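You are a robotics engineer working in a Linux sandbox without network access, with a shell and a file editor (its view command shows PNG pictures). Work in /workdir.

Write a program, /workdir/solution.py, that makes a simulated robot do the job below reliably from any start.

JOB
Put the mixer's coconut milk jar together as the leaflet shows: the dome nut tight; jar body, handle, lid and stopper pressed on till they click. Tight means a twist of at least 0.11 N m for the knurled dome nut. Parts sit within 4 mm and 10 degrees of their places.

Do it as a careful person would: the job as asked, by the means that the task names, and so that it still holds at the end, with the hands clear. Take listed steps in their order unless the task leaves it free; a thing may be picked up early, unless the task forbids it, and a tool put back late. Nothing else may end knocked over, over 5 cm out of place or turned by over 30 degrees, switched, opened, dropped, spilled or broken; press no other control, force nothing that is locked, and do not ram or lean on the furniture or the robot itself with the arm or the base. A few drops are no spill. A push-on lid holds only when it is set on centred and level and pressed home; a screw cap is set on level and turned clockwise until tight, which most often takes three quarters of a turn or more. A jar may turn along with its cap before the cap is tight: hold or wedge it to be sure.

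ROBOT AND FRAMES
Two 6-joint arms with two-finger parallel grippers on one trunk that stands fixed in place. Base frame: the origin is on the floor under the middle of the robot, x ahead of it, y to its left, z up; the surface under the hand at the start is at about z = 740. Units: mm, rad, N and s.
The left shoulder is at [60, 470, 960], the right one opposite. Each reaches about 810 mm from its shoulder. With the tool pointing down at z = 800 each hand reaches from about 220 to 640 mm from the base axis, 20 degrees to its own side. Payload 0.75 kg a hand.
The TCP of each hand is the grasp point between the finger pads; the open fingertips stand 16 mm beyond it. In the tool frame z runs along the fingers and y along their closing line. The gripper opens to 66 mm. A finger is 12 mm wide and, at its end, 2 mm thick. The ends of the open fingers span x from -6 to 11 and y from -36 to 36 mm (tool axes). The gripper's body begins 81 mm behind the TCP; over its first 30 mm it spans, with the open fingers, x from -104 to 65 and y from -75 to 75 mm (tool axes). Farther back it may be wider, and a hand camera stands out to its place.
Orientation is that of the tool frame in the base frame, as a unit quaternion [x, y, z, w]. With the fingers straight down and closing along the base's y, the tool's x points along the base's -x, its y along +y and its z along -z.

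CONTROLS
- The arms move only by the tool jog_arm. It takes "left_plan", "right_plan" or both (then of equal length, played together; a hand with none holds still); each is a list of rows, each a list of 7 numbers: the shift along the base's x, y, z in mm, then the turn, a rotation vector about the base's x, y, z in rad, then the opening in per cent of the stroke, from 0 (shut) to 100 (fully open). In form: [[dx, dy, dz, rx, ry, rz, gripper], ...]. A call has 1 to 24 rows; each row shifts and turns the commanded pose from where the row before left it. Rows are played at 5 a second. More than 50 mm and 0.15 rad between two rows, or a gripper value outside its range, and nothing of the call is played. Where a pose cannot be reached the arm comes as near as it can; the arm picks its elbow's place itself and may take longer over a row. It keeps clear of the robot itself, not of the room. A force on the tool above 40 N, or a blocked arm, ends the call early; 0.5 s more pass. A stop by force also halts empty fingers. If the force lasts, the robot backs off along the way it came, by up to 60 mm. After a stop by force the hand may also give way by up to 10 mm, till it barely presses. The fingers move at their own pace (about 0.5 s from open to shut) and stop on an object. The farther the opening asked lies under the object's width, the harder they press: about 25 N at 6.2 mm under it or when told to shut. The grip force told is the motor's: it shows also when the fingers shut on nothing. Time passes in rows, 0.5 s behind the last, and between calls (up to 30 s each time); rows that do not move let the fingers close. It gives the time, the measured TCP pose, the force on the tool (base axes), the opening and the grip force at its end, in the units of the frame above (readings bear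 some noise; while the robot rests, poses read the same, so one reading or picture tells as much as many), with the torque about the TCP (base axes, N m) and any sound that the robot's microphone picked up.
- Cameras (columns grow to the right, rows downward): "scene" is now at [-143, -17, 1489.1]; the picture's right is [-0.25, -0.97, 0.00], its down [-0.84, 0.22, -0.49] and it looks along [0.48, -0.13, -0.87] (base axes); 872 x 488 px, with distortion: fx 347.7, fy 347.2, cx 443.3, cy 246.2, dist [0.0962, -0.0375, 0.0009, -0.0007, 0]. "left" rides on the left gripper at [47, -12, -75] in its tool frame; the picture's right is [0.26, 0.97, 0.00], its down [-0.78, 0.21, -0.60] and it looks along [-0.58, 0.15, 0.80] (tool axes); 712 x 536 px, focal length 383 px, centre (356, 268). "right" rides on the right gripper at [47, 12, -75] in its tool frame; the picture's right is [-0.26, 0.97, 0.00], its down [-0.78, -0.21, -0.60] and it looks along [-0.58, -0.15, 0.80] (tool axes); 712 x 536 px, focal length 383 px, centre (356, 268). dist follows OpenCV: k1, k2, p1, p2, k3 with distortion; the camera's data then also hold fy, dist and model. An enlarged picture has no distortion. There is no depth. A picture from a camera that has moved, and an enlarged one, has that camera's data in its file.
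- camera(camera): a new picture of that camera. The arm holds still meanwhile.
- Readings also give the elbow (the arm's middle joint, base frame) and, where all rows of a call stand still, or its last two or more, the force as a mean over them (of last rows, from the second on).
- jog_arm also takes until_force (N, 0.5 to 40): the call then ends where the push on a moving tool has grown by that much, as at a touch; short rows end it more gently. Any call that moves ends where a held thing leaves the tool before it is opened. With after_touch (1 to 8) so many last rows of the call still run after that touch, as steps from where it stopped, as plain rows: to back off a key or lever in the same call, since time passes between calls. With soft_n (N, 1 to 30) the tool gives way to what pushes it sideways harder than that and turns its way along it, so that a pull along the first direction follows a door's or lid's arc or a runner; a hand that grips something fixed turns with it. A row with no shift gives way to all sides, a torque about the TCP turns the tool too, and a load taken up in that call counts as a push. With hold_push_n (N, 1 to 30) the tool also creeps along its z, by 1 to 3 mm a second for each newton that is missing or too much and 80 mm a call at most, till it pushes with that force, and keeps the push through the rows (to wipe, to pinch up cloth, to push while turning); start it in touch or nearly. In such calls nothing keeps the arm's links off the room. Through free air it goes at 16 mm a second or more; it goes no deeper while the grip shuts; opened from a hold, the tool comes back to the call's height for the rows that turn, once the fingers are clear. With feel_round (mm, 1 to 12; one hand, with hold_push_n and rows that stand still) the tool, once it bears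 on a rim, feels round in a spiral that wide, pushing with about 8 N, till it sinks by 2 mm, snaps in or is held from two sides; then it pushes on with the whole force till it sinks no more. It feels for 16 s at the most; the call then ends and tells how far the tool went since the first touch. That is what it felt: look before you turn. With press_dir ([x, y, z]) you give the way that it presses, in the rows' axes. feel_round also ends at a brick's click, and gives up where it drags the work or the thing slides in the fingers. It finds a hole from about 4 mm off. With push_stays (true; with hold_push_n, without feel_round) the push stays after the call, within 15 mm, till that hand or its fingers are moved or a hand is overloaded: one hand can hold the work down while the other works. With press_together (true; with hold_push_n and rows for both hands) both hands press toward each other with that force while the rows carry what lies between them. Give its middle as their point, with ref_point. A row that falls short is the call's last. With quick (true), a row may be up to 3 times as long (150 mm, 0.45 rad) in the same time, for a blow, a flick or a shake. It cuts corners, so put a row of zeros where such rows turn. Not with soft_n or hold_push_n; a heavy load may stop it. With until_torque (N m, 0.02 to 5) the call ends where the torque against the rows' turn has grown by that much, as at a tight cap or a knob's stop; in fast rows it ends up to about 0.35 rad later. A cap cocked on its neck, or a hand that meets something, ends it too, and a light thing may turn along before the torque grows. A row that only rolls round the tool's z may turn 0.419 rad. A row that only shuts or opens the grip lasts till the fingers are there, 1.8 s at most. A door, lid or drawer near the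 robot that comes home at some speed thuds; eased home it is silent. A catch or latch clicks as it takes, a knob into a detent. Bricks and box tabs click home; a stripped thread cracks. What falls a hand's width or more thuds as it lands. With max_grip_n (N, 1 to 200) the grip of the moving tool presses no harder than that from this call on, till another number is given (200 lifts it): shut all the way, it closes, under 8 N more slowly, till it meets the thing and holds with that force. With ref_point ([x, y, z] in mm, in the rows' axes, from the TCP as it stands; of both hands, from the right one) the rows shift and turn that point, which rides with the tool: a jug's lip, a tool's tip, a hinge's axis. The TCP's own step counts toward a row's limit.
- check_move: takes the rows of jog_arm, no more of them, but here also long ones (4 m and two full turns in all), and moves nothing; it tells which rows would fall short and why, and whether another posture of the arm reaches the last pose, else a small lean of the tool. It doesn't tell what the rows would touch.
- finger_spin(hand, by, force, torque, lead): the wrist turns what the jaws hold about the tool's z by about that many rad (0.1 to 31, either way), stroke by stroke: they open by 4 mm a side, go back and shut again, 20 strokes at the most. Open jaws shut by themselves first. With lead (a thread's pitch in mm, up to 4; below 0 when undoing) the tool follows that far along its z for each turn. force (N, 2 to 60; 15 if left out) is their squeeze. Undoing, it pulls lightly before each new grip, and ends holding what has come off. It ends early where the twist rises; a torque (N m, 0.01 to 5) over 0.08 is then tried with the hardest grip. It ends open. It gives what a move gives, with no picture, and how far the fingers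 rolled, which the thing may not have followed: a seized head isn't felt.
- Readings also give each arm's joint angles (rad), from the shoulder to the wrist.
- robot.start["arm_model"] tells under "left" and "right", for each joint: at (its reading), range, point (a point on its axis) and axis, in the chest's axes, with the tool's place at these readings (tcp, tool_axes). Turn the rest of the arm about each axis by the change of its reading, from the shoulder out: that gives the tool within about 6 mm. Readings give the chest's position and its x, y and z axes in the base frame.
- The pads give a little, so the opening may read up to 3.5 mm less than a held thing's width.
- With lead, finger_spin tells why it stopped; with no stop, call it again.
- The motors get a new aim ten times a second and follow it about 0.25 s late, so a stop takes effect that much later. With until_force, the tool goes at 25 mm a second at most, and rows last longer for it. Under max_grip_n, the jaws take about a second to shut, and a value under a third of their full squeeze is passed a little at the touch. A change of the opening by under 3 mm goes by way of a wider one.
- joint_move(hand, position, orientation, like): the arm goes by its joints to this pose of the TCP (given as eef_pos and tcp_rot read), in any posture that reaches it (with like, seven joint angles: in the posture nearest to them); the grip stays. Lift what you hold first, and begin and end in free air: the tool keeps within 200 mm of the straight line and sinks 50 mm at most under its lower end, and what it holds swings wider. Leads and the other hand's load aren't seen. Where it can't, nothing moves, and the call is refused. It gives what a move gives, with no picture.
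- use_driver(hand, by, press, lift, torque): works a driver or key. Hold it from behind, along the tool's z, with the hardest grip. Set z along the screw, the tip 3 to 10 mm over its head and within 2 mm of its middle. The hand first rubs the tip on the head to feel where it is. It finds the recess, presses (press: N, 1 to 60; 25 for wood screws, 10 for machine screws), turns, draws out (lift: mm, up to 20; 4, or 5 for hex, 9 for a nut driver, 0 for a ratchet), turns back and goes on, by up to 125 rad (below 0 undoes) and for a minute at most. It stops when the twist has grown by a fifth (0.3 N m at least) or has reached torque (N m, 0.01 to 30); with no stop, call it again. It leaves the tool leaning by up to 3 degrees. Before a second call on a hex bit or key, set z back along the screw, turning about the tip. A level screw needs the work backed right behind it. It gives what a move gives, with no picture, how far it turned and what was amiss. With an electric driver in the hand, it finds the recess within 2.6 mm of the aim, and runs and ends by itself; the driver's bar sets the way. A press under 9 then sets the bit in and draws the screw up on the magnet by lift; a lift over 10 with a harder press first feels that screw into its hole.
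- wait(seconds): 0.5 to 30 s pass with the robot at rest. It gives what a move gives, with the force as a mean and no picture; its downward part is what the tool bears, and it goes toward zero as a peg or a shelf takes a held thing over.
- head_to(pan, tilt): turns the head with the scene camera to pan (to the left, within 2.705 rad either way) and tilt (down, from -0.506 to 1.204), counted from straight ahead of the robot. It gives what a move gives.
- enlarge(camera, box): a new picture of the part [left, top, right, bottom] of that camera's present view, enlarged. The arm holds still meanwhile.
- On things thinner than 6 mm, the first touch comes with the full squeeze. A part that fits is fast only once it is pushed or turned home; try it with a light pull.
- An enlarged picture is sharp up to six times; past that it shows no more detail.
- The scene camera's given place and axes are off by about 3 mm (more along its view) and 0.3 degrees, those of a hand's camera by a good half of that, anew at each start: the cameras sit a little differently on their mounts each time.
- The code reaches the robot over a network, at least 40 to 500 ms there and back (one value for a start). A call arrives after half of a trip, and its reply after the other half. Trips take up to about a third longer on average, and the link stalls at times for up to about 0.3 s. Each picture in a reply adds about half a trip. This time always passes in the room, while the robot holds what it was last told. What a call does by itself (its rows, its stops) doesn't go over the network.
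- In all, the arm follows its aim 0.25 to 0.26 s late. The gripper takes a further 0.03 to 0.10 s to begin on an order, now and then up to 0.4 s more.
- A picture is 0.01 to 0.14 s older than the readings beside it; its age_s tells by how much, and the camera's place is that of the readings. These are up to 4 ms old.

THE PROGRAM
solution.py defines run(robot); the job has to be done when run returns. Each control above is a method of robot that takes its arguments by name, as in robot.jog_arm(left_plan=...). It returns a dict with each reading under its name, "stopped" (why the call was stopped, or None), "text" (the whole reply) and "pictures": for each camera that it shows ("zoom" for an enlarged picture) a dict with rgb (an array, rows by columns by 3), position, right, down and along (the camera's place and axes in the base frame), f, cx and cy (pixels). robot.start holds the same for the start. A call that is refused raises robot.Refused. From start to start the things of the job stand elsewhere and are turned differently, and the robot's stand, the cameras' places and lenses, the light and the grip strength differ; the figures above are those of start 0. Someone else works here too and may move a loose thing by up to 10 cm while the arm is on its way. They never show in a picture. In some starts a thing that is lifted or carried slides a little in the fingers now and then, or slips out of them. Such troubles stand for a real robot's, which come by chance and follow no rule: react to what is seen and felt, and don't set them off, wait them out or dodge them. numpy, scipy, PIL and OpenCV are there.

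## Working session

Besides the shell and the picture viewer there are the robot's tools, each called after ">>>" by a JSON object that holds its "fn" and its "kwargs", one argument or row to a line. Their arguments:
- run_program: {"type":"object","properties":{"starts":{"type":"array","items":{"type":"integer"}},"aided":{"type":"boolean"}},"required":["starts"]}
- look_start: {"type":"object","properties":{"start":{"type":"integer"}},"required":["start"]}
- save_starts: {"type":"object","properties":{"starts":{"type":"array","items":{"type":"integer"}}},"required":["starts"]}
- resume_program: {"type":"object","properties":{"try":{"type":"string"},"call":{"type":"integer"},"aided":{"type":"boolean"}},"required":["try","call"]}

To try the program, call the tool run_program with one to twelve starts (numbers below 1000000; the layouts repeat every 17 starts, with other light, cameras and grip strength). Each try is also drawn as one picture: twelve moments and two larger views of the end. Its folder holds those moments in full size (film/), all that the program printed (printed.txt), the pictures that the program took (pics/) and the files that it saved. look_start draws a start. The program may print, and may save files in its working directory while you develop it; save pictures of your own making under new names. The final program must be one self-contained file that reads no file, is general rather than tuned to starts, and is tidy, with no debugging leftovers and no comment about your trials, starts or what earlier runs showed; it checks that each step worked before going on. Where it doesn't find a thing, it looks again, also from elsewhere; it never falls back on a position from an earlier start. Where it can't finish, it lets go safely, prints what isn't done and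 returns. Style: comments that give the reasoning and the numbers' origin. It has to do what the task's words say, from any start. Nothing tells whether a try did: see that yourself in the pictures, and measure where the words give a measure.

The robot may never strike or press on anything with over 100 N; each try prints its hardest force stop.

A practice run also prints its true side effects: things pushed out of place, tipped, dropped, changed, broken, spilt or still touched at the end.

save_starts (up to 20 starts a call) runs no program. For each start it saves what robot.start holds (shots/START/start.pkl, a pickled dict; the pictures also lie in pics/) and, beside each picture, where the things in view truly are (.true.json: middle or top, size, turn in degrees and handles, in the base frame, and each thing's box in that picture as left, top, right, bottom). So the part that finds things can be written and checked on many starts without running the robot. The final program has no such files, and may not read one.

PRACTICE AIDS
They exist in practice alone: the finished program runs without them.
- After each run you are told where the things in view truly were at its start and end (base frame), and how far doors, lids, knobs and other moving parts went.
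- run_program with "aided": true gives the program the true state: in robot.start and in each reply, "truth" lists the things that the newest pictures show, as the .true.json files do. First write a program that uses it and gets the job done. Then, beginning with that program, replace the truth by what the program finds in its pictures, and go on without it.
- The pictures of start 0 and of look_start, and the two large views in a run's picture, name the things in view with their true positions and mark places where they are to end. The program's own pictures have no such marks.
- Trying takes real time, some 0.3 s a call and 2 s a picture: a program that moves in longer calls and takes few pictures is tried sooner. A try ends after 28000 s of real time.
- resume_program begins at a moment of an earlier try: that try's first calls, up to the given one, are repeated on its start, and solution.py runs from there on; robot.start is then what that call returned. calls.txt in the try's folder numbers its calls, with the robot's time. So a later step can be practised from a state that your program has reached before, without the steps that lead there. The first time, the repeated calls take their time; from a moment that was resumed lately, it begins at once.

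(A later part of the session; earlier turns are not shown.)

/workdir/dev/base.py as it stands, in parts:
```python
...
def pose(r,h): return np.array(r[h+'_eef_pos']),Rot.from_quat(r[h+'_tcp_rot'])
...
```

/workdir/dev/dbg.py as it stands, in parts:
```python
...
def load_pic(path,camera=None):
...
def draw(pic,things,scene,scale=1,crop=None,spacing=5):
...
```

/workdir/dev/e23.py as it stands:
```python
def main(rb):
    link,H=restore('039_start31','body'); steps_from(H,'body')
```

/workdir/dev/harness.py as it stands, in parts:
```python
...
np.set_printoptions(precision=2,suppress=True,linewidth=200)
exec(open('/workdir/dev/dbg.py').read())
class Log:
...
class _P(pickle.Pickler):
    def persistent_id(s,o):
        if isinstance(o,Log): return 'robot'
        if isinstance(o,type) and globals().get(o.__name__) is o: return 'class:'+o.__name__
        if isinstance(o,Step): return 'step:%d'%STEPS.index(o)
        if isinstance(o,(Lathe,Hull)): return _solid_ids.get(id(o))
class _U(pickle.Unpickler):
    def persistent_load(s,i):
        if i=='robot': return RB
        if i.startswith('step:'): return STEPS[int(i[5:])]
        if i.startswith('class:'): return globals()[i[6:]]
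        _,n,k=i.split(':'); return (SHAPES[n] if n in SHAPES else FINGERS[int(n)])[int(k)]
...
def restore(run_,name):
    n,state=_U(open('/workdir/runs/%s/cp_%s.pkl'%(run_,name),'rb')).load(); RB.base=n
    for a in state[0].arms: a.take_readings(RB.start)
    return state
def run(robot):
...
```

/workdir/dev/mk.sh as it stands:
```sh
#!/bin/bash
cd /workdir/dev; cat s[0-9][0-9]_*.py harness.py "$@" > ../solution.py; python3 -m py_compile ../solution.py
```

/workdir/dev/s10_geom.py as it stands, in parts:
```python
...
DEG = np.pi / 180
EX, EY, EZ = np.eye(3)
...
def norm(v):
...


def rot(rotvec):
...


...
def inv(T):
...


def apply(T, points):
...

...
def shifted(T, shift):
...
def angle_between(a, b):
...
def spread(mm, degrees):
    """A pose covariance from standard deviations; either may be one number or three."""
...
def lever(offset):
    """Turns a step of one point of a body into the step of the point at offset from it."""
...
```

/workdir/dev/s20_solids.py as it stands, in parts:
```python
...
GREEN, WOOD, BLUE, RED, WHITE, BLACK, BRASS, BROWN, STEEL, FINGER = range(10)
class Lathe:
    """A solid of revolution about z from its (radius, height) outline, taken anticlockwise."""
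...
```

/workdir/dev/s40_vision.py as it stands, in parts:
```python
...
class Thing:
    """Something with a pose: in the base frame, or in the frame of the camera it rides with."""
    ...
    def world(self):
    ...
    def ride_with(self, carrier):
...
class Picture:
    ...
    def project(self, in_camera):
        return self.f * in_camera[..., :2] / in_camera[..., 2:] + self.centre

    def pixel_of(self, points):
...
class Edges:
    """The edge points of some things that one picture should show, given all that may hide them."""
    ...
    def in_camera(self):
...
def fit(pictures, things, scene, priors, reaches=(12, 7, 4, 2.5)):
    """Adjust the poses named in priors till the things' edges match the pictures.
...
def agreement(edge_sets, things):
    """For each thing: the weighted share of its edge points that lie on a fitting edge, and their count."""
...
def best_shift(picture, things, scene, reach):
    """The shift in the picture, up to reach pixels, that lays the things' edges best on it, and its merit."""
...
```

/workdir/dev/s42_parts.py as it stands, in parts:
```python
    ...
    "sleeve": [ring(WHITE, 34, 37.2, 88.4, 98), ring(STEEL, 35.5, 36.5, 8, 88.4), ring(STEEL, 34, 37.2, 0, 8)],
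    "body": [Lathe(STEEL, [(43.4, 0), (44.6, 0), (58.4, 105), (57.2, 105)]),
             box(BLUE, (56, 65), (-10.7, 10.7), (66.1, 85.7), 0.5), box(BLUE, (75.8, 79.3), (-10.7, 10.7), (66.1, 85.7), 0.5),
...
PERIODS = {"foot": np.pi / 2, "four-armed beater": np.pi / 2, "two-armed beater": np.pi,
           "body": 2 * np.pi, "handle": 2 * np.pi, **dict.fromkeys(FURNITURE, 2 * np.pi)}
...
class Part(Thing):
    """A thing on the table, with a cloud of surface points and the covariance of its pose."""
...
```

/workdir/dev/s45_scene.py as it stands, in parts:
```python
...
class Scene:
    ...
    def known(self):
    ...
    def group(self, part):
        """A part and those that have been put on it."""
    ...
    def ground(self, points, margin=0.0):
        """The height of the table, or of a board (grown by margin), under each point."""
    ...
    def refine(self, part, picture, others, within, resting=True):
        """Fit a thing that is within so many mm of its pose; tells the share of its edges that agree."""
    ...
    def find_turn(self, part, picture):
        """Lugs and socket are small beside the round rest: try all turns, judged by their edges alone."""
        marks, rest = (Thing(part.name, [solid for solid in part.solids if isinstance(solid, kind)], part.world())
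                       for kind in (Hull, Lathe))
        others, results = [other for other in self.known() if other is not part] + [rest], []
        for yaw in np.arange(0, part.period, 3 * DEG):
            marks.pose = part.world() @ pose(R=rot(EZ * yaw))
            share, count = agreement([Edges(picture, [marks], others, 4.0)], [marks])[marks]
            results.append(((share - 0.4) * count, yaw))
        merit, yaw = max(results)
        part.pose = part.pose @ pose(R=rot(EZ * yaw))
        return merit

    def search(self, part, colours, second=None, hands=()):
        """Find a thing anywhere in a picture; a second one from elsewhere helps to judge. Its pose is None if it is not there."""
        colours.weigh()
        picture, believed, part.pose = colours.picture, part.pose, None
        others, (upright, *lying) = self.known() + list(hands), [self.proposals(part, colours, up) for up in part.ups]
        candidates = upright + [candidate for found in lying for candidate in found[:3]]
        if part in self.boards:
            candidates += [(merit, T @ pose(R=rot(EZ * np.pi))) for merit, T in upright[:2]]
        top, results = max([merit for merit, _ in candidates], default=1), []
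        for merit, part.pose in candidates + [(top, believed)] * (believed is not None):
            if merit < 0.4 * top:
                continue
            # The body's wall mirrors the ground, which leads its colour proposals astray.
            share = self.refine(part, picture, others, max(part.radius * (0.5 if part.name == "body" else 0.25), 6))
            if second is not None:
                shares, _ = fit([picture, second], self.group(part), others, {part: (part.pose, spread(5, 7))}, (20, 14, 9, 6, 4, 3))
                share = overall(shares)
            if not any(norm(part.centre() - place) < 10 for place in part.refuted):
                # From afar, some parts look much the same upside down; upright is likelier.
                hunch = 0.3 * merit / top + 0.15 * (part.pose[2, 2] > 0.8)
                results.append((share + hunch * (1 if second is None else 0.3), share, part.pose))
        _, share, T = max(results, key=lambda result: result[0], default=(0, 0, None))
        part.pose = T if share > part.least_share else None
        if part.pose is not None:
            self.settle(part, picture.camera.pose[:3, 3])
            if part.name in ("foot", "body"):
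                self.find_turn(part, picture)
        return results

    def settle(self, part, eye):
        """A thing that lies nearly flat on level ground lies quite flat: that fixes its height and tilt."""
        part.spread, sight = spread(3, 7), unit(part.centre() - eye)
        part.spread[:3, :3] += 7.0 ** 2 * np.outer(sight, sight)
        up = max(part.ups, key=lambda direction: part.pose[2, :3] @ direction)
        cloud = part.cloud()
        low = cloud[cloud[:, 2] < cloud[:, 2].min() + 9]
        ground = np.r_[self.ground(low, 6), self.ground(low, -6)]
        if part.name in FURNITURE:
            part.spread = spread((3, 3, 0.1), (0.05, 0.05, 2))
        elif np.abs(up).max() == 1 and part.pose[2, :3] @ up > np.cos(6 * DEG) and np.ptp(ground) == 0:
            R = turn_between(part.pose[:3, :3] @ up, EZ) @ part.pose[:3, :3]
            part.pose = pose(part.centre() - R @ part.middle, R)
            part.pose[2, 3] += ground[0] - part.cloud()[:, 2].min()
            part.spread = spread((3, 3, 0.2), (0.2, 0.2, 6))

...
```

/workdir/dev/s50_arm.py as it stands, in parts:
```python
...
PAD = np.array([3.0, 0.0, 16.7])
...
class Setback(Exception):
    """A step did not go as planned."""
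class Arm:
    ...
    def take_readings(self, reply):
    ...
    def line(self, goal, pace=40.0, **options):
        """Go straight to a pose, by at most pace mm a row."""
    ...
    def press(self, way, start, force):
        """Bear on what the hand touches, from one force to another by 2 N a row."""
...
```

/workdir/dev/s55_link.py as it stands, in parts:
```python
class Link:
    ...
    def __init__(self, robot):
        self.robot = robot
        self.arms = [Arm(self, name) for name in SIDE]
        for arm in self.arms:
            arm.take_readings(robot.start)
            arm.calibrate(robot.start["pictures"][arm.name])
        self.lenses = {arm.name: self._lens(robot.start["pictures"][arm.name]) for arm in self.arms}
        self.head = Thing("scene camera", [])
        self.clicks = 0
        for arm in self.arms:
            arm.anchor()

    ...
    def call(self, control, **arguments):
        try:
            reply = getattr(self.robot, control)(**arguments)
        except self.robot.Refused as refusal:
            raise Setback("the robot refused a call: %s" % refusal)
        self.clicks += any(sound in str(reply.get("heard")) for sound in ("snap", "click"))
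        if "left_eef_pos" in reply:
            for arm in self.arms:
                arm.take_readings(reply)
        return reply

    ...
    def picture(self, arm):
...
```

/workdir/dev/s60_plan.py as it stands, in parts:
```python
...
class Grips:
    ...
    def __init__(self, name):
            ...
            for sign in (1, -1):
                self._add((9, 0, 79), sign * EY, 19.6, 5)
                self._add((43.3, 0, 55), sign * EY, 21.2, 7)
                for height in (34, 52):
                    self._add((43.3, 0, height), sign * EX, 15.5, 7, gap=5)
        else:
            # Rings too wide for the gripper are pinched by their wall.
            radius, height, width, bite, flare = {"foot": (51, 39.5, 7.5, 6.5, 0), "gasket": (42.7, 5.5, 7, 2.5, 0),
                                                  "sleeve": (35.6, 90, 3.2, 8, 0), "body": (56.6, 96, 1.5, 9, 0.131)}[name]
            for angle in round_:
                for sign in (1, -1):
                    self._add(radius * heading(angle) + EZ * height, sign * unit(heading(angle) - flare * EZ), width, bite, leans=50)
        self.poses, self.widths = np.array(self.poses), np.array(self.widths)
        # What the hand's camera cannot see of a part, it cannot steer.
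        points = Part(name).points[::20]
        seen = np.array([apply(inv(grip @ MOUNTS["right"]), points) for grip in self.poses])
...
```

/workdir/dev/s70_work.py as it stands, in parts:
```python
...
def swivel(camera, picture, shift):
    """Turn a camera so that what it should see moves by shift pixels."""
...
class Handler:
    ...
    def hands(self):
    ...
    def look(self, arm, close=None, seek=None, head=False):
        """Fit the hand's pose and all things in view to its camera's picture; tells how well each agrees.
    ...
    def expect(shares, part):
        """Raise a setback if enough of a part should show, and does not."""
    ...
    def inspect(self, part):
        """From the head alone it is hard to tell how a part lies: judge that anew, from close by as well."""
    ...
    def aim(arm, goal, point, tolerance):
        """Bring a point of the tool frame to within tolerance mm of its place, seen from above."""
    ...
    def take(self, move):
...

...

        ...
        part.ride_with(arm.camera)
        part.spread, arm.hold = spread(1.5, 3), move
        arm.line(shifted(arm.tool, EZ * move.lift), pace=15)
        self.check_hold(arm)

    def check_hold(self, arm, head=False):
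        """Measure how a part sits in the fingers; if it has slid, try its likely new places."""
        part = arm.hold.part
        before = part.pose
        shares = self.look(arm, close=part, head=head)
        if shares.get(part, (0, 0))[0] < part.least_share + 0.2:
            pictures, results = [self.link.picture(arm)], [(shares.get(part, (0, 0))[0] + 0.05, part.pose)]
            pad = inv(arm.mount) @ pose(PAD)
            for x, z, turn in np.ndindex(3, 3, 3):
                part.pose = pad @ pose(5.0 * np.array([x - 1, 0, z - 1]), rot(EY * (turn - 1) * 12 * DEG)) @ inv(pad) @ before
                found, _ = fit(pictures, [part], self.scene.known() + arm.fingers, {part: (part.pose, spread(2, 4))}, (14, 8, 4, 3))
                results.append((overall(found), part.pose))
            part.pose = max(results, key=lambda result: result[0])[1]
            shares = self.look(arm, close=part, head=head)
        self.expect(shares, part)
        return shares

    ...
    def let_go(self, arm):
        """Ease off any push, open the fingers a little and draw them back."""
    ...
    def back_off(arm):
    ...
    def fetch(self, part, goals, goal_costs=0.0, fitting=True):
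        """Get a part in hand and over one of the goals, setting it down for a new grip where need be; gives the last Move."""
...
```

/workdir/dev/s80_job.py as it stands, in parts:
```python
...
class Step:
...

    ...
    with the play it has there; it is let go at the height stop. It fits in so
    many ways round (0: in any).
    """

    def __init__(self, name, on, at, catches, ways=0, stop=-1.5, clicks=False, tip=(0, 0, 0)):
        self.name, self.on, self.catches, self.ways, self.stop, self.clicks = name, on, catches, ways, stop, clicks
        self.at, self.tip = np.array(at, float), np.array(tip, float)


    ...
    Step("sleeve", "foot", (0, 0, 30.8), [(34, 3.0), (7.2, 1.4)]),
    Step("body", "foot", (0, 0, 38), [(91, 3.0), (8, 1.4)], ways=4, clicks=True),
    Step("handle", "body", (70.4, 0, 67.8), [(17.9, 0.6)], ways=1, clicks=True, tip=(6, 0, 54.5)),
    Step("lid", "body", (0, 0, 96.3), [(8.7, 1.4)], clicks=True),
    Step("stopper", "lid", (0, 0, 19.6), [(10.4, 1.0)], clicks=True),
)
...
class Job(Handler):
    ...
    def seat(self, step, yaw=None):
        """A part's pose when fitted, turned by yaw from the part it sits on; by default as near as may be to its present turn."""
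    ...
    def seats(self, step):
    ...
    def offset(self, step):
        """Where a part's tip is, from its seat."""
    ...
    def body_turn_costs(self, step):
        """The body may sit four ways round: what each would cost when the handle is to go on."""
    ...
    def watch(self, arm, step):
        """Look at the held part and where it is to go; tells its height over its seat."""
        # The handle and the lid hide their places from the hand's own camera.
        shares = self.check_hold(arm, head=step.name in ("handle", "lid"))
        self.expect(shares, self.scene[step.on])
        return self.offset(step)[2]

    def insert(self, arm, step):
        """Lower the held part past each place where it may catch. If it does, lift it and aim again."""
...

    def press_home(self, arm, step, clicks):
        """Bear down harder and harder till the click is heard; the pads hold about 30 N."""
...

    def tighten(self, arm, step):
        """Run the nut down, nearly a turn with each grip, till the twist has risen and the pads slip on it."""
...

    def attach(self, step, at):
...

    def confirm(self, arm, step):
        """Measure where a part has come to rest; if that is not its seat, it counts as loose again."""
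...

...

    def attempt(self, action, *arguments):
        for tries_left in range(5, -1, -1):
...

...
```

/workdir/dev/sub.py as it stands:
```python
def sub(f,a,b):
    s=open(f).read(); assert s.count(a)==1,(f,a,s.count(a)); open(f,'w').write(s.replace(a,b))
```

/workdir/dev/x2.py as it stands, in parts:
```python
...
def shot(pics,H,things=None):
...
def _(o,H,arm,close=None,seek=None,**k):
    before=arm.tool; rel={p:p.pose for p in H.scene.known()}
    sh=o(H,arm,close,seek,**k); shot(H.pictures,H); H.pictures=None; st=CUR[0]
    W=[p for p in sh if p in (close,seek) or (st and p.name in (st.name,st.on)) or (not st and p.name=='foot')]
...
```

View /tmp/m.png

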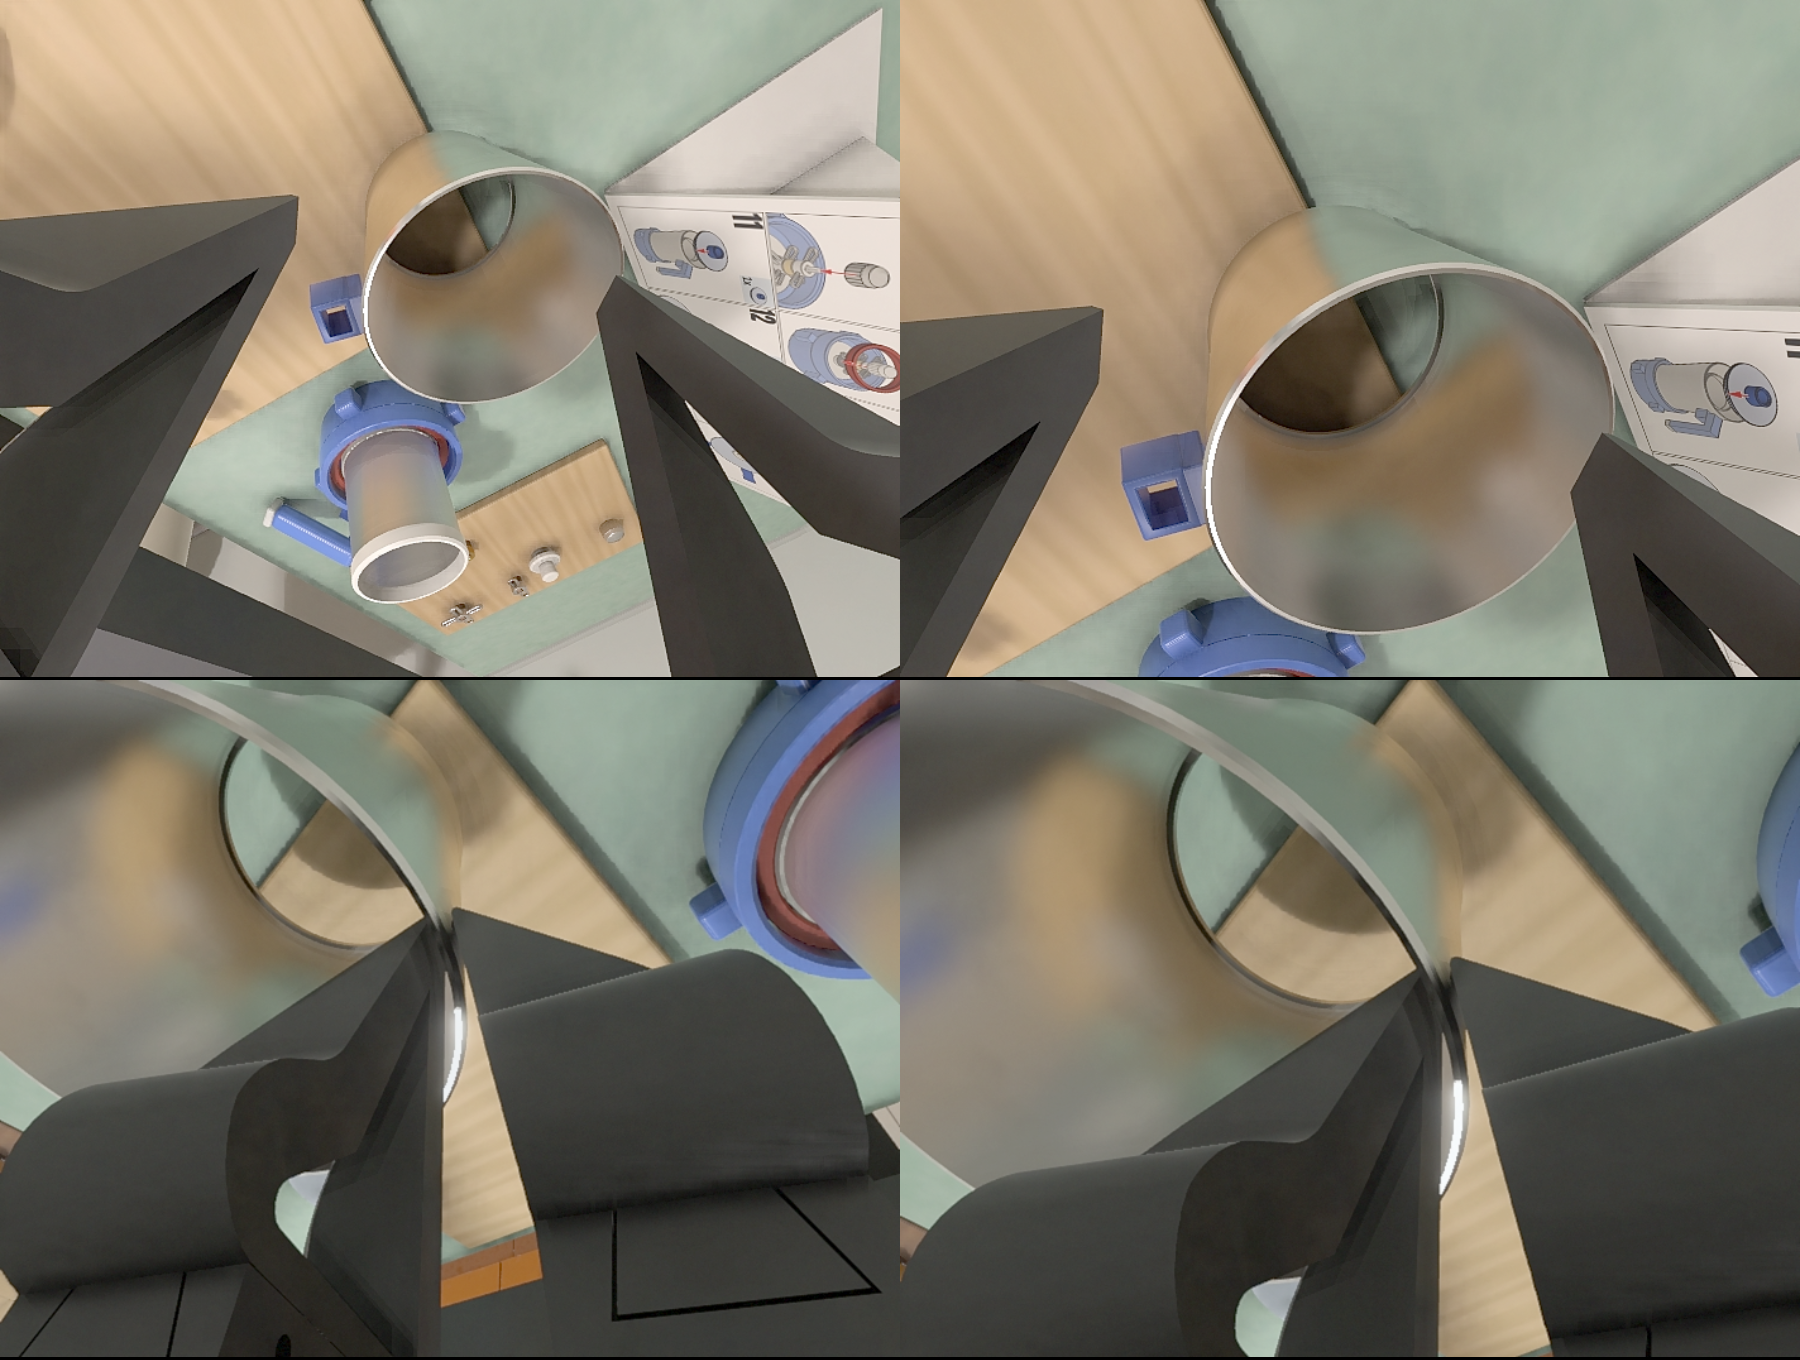

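```bash
cd /workdir/dev; cat base.py | head -20; cat > b1.py <<'E'
import glob
for f in sorted(glob.glob('/workdir/dev/s[0-9][0-9]_*.py')): exec(open(f).read())
exec(open('/workdir/dev/dbg.py').read())
R='/workdir/runs/040_start31/pics/'
rows=[]
for names,guess in ((('179_left','180_zoom'),None),(('185_right','186_zoom'),None)):
    P=[load_pic(R+names[0]+'.png')]; P.append(load_pic(R+names[1]+'.png',P[0].camera))
    b=Part('body'); Rz=rot(EZ*162*DEG); b.pose=pose(np.array([492,14,804.5])-Rz@b.middle,Rz)
    sh,_=best_shift(P[0],[b],[b],60); swivel(P[0].camera,P[0],sh)
    for i in range(2): s,_=fit(P,[b],[b],{b:(b.pose,spread(10,5))},(20,12,7,4,3))
    print(s)
    for z,r0 in ((105,57),(0,43)):
        rr=r0+np.arange(-7,7,0.1); ph=np.arange(0,360,0.3)*DEG
        X=np.stack([rr[:,None]*np.cos(ph),rr[:,None]*np.sin(ph),np.full((len(rr),len(ph)),z)],-1)
        px=P[1].pixel_of(apply(b.pose,X)).astype(np.float32)
        im=cv2.remap(P[1].rgb[:,:,::-1],px[...,0],px[...,1],cv2.INTER_CUBIC); im=np.clip(255*(im/255.)**0.6,0,255).astype(np.uint8)
        for k in range(0,140,10):
            im[k,::25]=(0,0,255); cv2.putText(im,'%d'%round(rr[k]),(0,k+4),0,.33,(0,255,255))
        rows.append(im)
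    rows.append(cv2.resize(draw(P[1],[b],[b]),(1200,903))[150:750])
cv2.imwrite('/tmp/m.png',np.hstack([np.vstack(rows[:3]),np.vstack(rows[3:])]))
E
OMP_NUM_THREADS=1 python b1.py
```

```text
import numpy as np, pickle, cv2, time, os
from scipy.spatial.transform import Rotation as Rot
np.set_printoptions(precision=2,suppress=True,linewidth=200)
class Log:
    def __init__(s,robot):
        s.r=robot; s.start=robot.start; s.Refused=robot.Refused; s.log=[('start',{},s.strip(robot.start))]; s.last=robot.start
    def strip(s,d):
        d=dict(d); d['pictures']={c:{k:v for k,v in p.items() if k!='rgb'} for c,p in d.get('pictures',{}).items()}; return d
    def __getattr__(s,n):
        def f(**k):
            r=getattr(s.r,n)(**k); s.log.append((n,k,s.strip(r)))
            if 'left_eef_pos' in r: s.last=r
            return r
        return f
    def save(s): pickle.dump(s.log,open('log.pkl','wb'))
def pose(r,h): return np.array(r[h+'_eef_pos']),Rot.from_quat(r[h+'_tcp_rot'])
DOWN=Rot.from_quat([0,1,0,0])
def ori(yaw=0,lean=0,side=0):
    "yaw about z; lean>0: fingers point outward (away from the camera side)"
    return Rot.from_euler('z',yaw,degrees=True)*Rot.from_euler('y',-lean,degrees=True)*Rot.from_euler('x',side,degrees=True)*DOWN
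{<__main__.Part object at 0x7f9049df2cf0>: (np.float64(0.7534385896663024), np.float64(300.4499999999997))}
{<__main__.Part object at 0x7f9049df3770>: (np.float64(0.6632811228452815), np.float64(252.5999999999997))}
```

View /tmp/m.png

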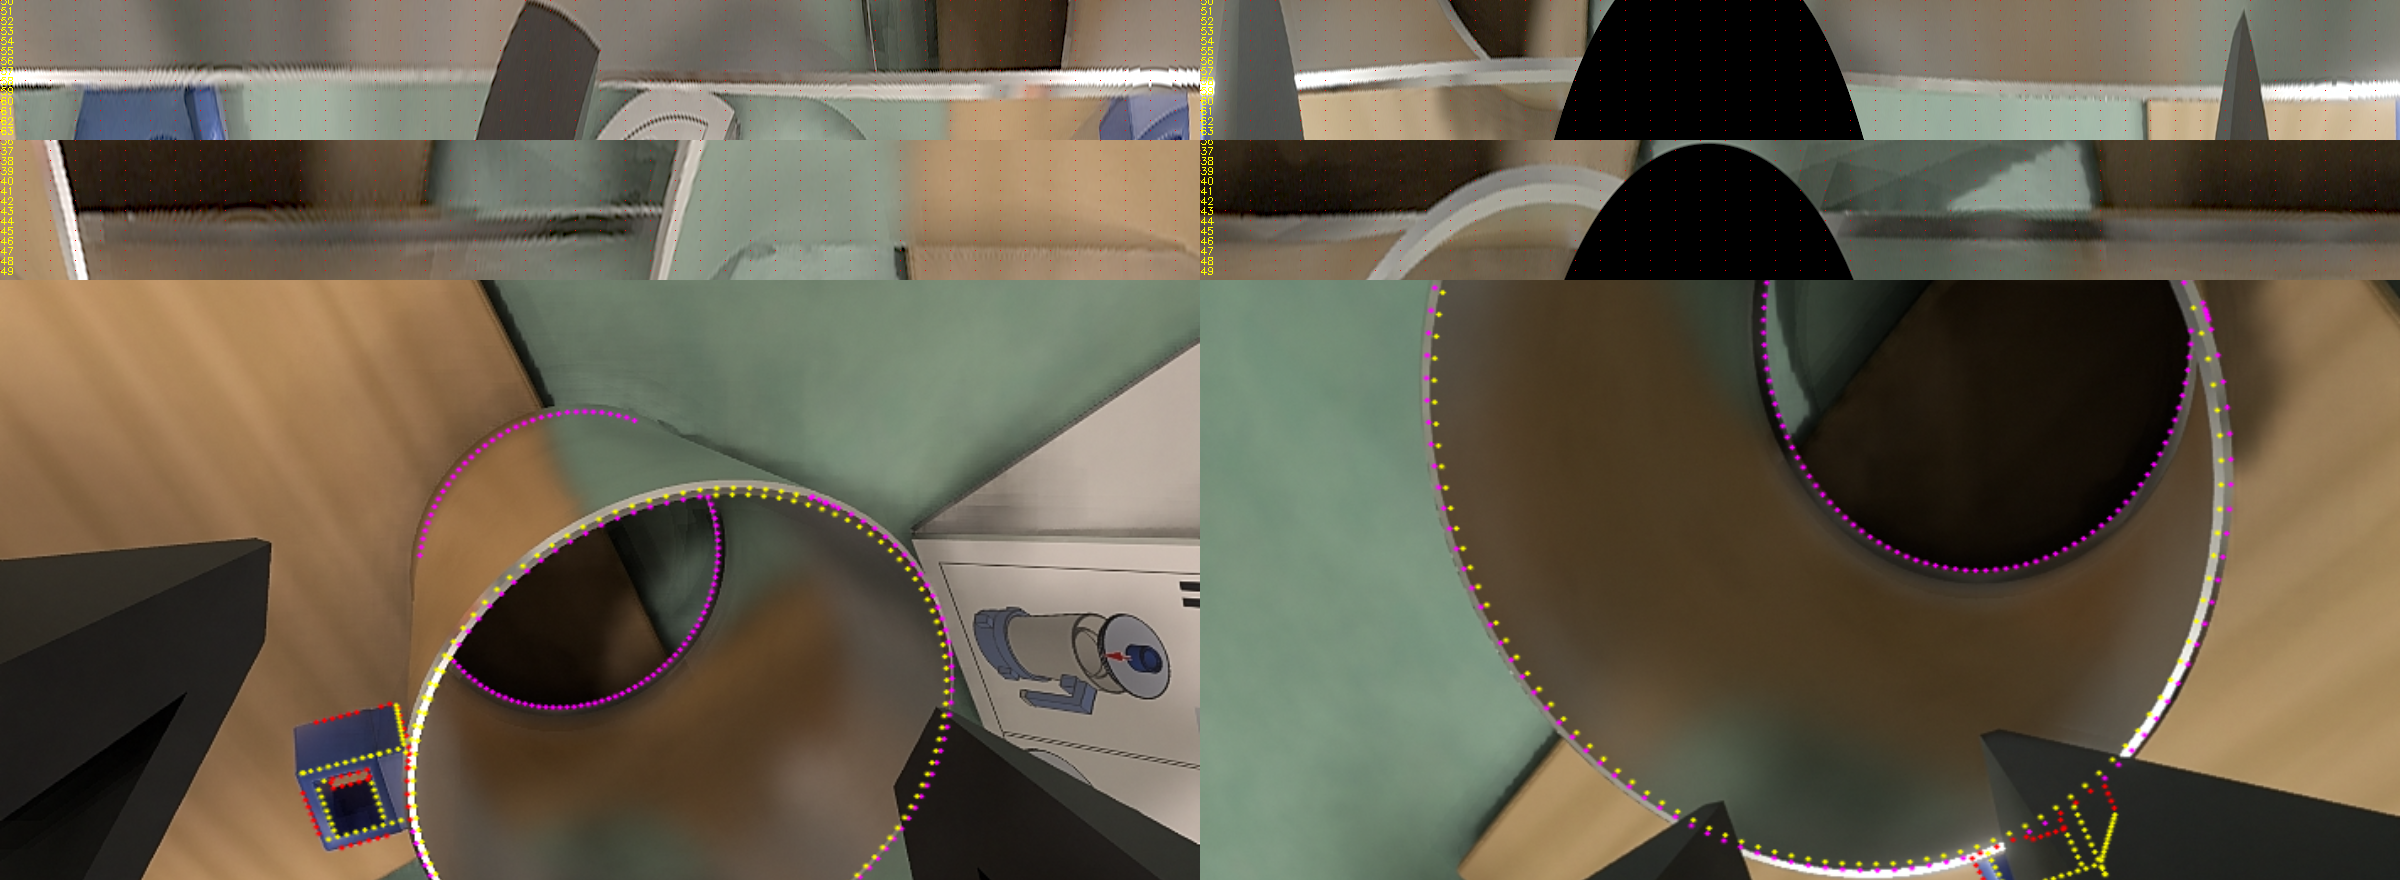

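```bash
cd /workdir/dev; cp s*.py old/ ; python - <<'E'
from sub import sub
sub('s42_parts.py','Lathe(STEEL, [(43.4, 0), (44.6, 0), (58.4, 105), (57.2, 105)])','Lathe(STEEL, [(43.4, 0), (45.8, 0), (59.3, 103.8), (58.3, 105), (57, 105)])')
sub('s60_plan.py','"body": (56.6, 96, 1.5, 9, 0.131)','"body": (57, 96, 3, 9, 0.131)')
sub('s40_vision.py','return self.f * in_camera[..., :2] / in_camera[..., 2:] + self.centre','return self.f * in_camera[..., :2] / np.maximum(in_camera[..., 2:], 1) + self.centre')
sub('s55_link.py','''        self.clicks += any(sound in str(reply.get("heard")) for sound in ("snap", "click"))''','''        heard = str(reply.get("heard"))
        self.snaps += heard.count("snap") + heard.count("click") - heard.count("pop")''')
sub('s55_link.py','''        self.clicks = 0
''','''        # How many catches hold, by the sounds that they make as they take and as they come loose.
        self.snaps = 0
''')
sub('s45_scene.py','''        marks, rest = (Thing(part.name, [solid for solid in part.solids if isinstance(solid, kind)], part.world())
                       for kind in (Hull, Lathe))
        others, results = [other for other in self.known() if other is not part] + [rest], []
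        for yaw in np.arange(0, part.period, 3 * DEG):
            marks.pose = part.world() @ pose(R=rot(EZ * yaw))
            share, count = agreement([Edges(picture, [marks], others, 4.0)], [marks])[marks]
            results.append(((share - 0.4) * count, yaw))
        merit, yaw = max(results)
        part.pose = part.pose @ pose(R=rot(EZ * yaw))
        return merit
''','''        group, start, results = self.group(part), part.pose, []
        marks = [Thing(member.name, [solid for solid in member.solids if isinstance(solid, Hull)], np.eye(4), member)
                 for member in group if member.name in ("foot", "body", "handle")]
        period = max(PERIODS[mark.name] for mark in marks)
        for yaw in np.arange(-period / 2, period / 2, 3 * DEG):
            part.pose = start @ pose(R=rot(EZ * yaw))
            shares = agreement([Edges(picture, marks, self.known(), 4.0)], marks)
            results.append((sum((share - 0.4) * count for share, count in shares.values()), yaw))
        part.pose = start @ pose(R=rot(EZ * max(results)[1]))
''')
sub('s45_scene.py','''            # The body's wall mirrors the ground, which leads its colour proposals astray.
            share = self.refine(part, picture, others, max(part.radius * (0.5 if part.name == "body" else 0.25), 6))
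            if second is not None:
''','''            if part.pose is not believed or second is None:
                # The body's wall mirrors the ground, which leads its colour proposals astray.
                share = self.refine(part, picture, others, max(part.radius * (0.5 if part.name == "body" else 0.25), 6))
            if second is not None:
''')
sub('s45_scene.py','''        elif np.abs(up).max() == 1 and part.pose[2, :3] @ up > np.cos(6 * DEG) and np.ptp(ground) == 0:''','''        elif np.abs(up).max() == 1 and part.pose[2, :3] @ up > np.cos(6 * DEG) and np.ptp(ground) == 0 and low[:, 2].min() < ground[0] + 12:''')
sub('s70_work.py','''        part.spread, arm.hold = spread(1.5, 3), move
''','''        # It may slide a little in the pads, and swivel about them.
        from_pad = lever(part.pose[:3, 3] - apply(inv(arm.mount), PAD))
        part.spread, arm.hold = from_pad @ spread(1.5, 2.5) @ from_pad.T, move
''')
sub('s70_work.py','''            pictures, results = [self.link.picture(arm)], [(shares.get(part, (0, 0))[0] + 0.05, part.pose)]
''','''            pictures, results = self.pictures[::2], [(shares.get(part, (0, 0))[0] + 0.12, part.pose)]
''')
sub('s70_work.py','''self.scene.known() + arm.fingers, {part: (part.pose, spread(2, 4))}, (14, 8, 4, 3))''','''self.scene.known() + self.hands(), {part: (part.pose, part.spread)}, (14, 8, 4, 3))''')
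sub('s70_work.py','''            part.pose = max(results, key=lambda result: result[0])[1]
            shares = self.look(arm, close=part, head=head)
''','''            part.pose = max(results, key=lambda result: result[0])[1]
            if part.pose is not results[0][1]:
                shares = self.look(arm, close=part, head=head)
''')
sub('s70_work.py','''    def check_hold(self, arm, head=False):
        """Measure how a part sits in the fingers; if it has slid, try its likely new places."""
        part = arm.hold.part
        before = part.pose
''','''    def check_hold(self, arm):
        """Measure how a part sits in the fingers; if it has slid, try its likely new places."""
        part = arm.hold.part
        # The hand's own camera sees too little of these to tell their tilt.
        before, head = part.pose, part.name in ("body", "handle", "lid")
''')
sub('s80_job.py','''        # The handle and the lid hide their places from the hand's own camera.
        shares = self.check_hold(arm, head=step.name in ("handle", "lid"))
        self.expect(shares, self.scene[step.on])
''','''        self.expect(self.check_hold(arm), self.scene[step.on])
''')
sub('s80_job.py','''    many ways round (0: in any).
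    """

    def __init__(self, name, on, at, catches, ways=0, stop=-1.5, clicks=False, tip=(0, 0, 0)):
        self.name, self.on, self.catches, self.ways, self.stop, self.clicks = name, on, catches, ways, stop, clicks
''','''    many ways round (0: in any). push is where the fingertips press it home, and
    how far apart they stand for that.
    """

    def __init__(self, name, on, at, catches, ways=0, stop=-1.5, push=None, tip=(0, 0, 0)):
        self.name, self.on, self.catches, self.ways, self.stop, self.push = name, on, catches, ways, stop, push
''')
sub('s80_job.py','''ways=4, clicks=True),''','''ways=4, stop=0.5),''')
sub('s80_job.py','''ways=1, clicks=True, tip=(6, 0, 54.5)),''','''ways=1, stop=2, push=((7, 0, 86), 0), tip=(6, 0, 54.5)),''')
sub('s80_job.py','''[(8.7, 1.4)], clicks=True),''','''[(8.7, 1.4)], stop=1, push=((0, 0, 12.6), 50)),''')
sub('s80_job.py','''[(10.4, 1.0)], clicks=True),''','''[(10.4, 1.0)], stop=1, push=((0, 0, 16.2), 28)),''')
s=open('s80_job.py').read()
a=s.index('    def press_home('); b=s.index('    def tighten(')
s=s[:a]+'''    def press_home(self, arm, step, snaps):
        """Bear down harder and harder till the click is heard."""
        # The body's rim and the handle lie outside the base they stand on, and a push
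        # straight down would tip them. It leans towards the jar's axis, by up to 1 in 3.
        inward = (self.foot.world()[:3, 3] - apply(arm.tool, PAD)) * [1, 1, 0]
        way, force = inward / max(3 * norm(inward), 150) - EZ, 0
        while force < 28 and self.link.snaps <= snaps:
            force += 4
            arm.press(way, force - 4, force)
        arm.press(way, force, 1)
        if self.link.snaps <= snaps:
            raise Setback("the %s does not click home" % step.name)

    def push_home(self, arm, step, snaps):
        """Press a part home with the fingertips alone: a grip on it can pry it loose again."""
        part, R = self.scene[step.name], arm.tool[:3, :3]
        spot, arm.opening = step.push

        def above(height):
            return pose(apply(part.world(), spot) + EZ * height - R @ PAD, R)

        arm.line(above(20))
        self.expect(self.look(arm), part)
        self.aim(arm, above(20), PAD, 1.0)
        arm.line(above(0), pace=5, free=False)
        self.press_home(arm, step, snaps)
        self.back_off(arm)

'''+s[b:]
a=s.index('    def confirm('); b=s.index('    def attempt(')
s=s[:a]+'''    def confirm(self, arm, step, high=0.0):
        """Measure where a part has come to rest: it must be in its seat, or at most high mm over it."""
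        part = self.scene[step.name]
        self.attach(step, shifted(self.seat(step), EZ * high / 2))
        part.spread = spread((1.5, 1.5, 4), 4)
        shares = self.look(arm, close=part, head=True)
        miss, tilt = self.offset(step), angle_between(part.world()[:3, 2], EZ)
        miss[2] -= np.clip(miss[2], 0, high)
        self.last = (shares.get(part), miss, tilt / DEG)
        if shares.get(part, (0, 0))[0] < 0.7 * part.least_share or norm(miss) > 3.5 or tilt > 7 * DEG:
            raise Setback("the %s is not in its seat" % step.name)
        part.spread = spread(0.7, 1)

    def fit_part(self, step):
        part = self.scene[step.name]
        if self.foot.pose is None:
            self.inspect(self.foot)
        costs = self.body_turn_costs(step) if step.name == "body" else 0.0
        arm = self.fetch(part, lambda: self.seats(step), costs).arm
        snaps = self.link.snaps
        try:
            self.insert(arm, step)
            if step.name == "nut":
                self.tighten(arm, step)
            else:
                if step.name == "body":
                    self.press_home(arm, step, snaps)
                self.let_go(arm)
            if step.push and self.link.snaps <= snaps:
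                self.confirm(arm, step, high=4)
                self.push_home(arm, step, snaps)
            self.confirm(arm, step)
        except Setback:
            if part.rides_with is self.foot:
                part.ride_with(None)
            raise

'''+s[b:]
open('s80_job.py','w').write(s)
sub('x2.py','shot(H.pictures,H); H.pictures=None;','shot(H.pictures,H);')
sub('harness.py',"        if isinstance(o,Log): return 'robot'","        if isinstance(o,Log): return 'robot'\n        if isinstance(o,Picture): return 'none'")
sub('harness.py',"        if i=='robot': return RB","        if i=='robot': return RB\n        if i=='none': return None")
sub('harness.py',"    for a in state[0].arms: a.take_readings(RB.start)","    for a in state[0].arms: a.take_readings(RB.start)\n    if not hasattr(state[0],'snaps'): state[0].snaps=0")
E
./mk.sh x2.py e23.py
```

```text
(no output)
```

>>> {"fn": "resume_program", "kwargs": {
  "try": "039_start31",
  "call": 152,
  "aided": true
}}

```text
start 31: the program ran to its end; ended at 622 s after 275 calls; force stops 0; side effects: mj lid is still touched; picture: runs/041_start31/film.png
truly, at the start (base frame, mm): jar foot middle [465.0, -181.0, 779.0], turned -10.0 degrees; black seal bush middle [288.0, -340.0, 763.0], turned -90.0 degrees; four-armed beater middle [288.0, -470.0, 763.0], turned -90.0 degrees; brass spacer middle [353.0, -340.0, 763.0], turned -90.0 degrees; two-armed beater middle [368.0, -470.0, 763.0], turned -90.0 degrees; red gasket middle [489.0, -542.0, 754.0], turned -39.0 degrees; filter sleeve middle [474.0, 260.0, 789.0], turned -120.0 degrees; knurled dome nut middle [502.0, -448.0, 762.0], turned 6.0 degrees; jar body middle [492.0, 14.0, 804.0], turned 162.0 degrees; jar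 handle middle [279.0, -187.0, 755.0], turned 131.0 degrees; milk jar lid middle [324.0, 223.0, 766.0], turned -167.0 degrees; white stopper middle [415.0, -435.0, 768.0], turned -95.0 degrees; jar parts board middle [365.0, 84.0, 788.0], turned -89.0 degrees; beater parts board middle [388.0, -415.0, 753.0], turned -90.0 degrees; jar leaflet middle [715.0, -239.0, 873.0], turned -85.0 degrees
truly, at the end (base frame, mm): jar foot middle [391.0, -167.0, 779.0], turned -4.0 degrees; black seal bush middle [288.0, -340.0, 763.0], turned -90.0 degrees; four-armed beater middle [288.0, -470.0, 763.0], turned -90.0 degrees; brass spacer middle [353.0, -340.0, 763.0], turned -90.0 degrees; two-armed beater middle [368.0, -470.0, 763.0], turned -90.0 degrees; red gasket middle [391.0, -168.0, 774.0], turned 141.0 degrees; filter sleeve middle [396.0, -212.0, 824.0], turned 168.0 degrees; knurled dome nut middle [502.0, -448.0, 762.0], turned 6.0 degrees; jar body middle [254.0, -504.0, 986.0], turned 85.0 degrees; jar handle middle [260.0, -425.0, 995.0], turned 85.0 degrees; milk jar lid middle [245.0, -517.0, 1044.0], turned -145.0 degrees; white stopper middle [415.0, -435.0, 768.0], turned -95.0 degrees; jar parts board middle [365.0, 83.0, 788.0], turned -89.0 degrees; beater parts board middle [388.0, -415.0, 753.0], turned -90.0 degrees; jar leaflet middle [715.0, -239.0, 873.0], turned -85.0 degrees
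truly, parts that move: brown carton back bottom flap turns from 90 (shut) to 0 (open) degrees: 0 at the start, 0 to 0 on the way, 0 at the end; brown carton right bottom flap turns from 90 (shut) to 0 (open) degrees: -0 at the start, -0 to -0 on the way, -0 at the end
body hand the lid does not click home
the body is not where it was
EXC ValueError('matmul: Input operand 0 does not have enough dimensions (has 0, gufunc core with signature (n?,k),(k,m?)->(n?,m?) requires 1)')
```

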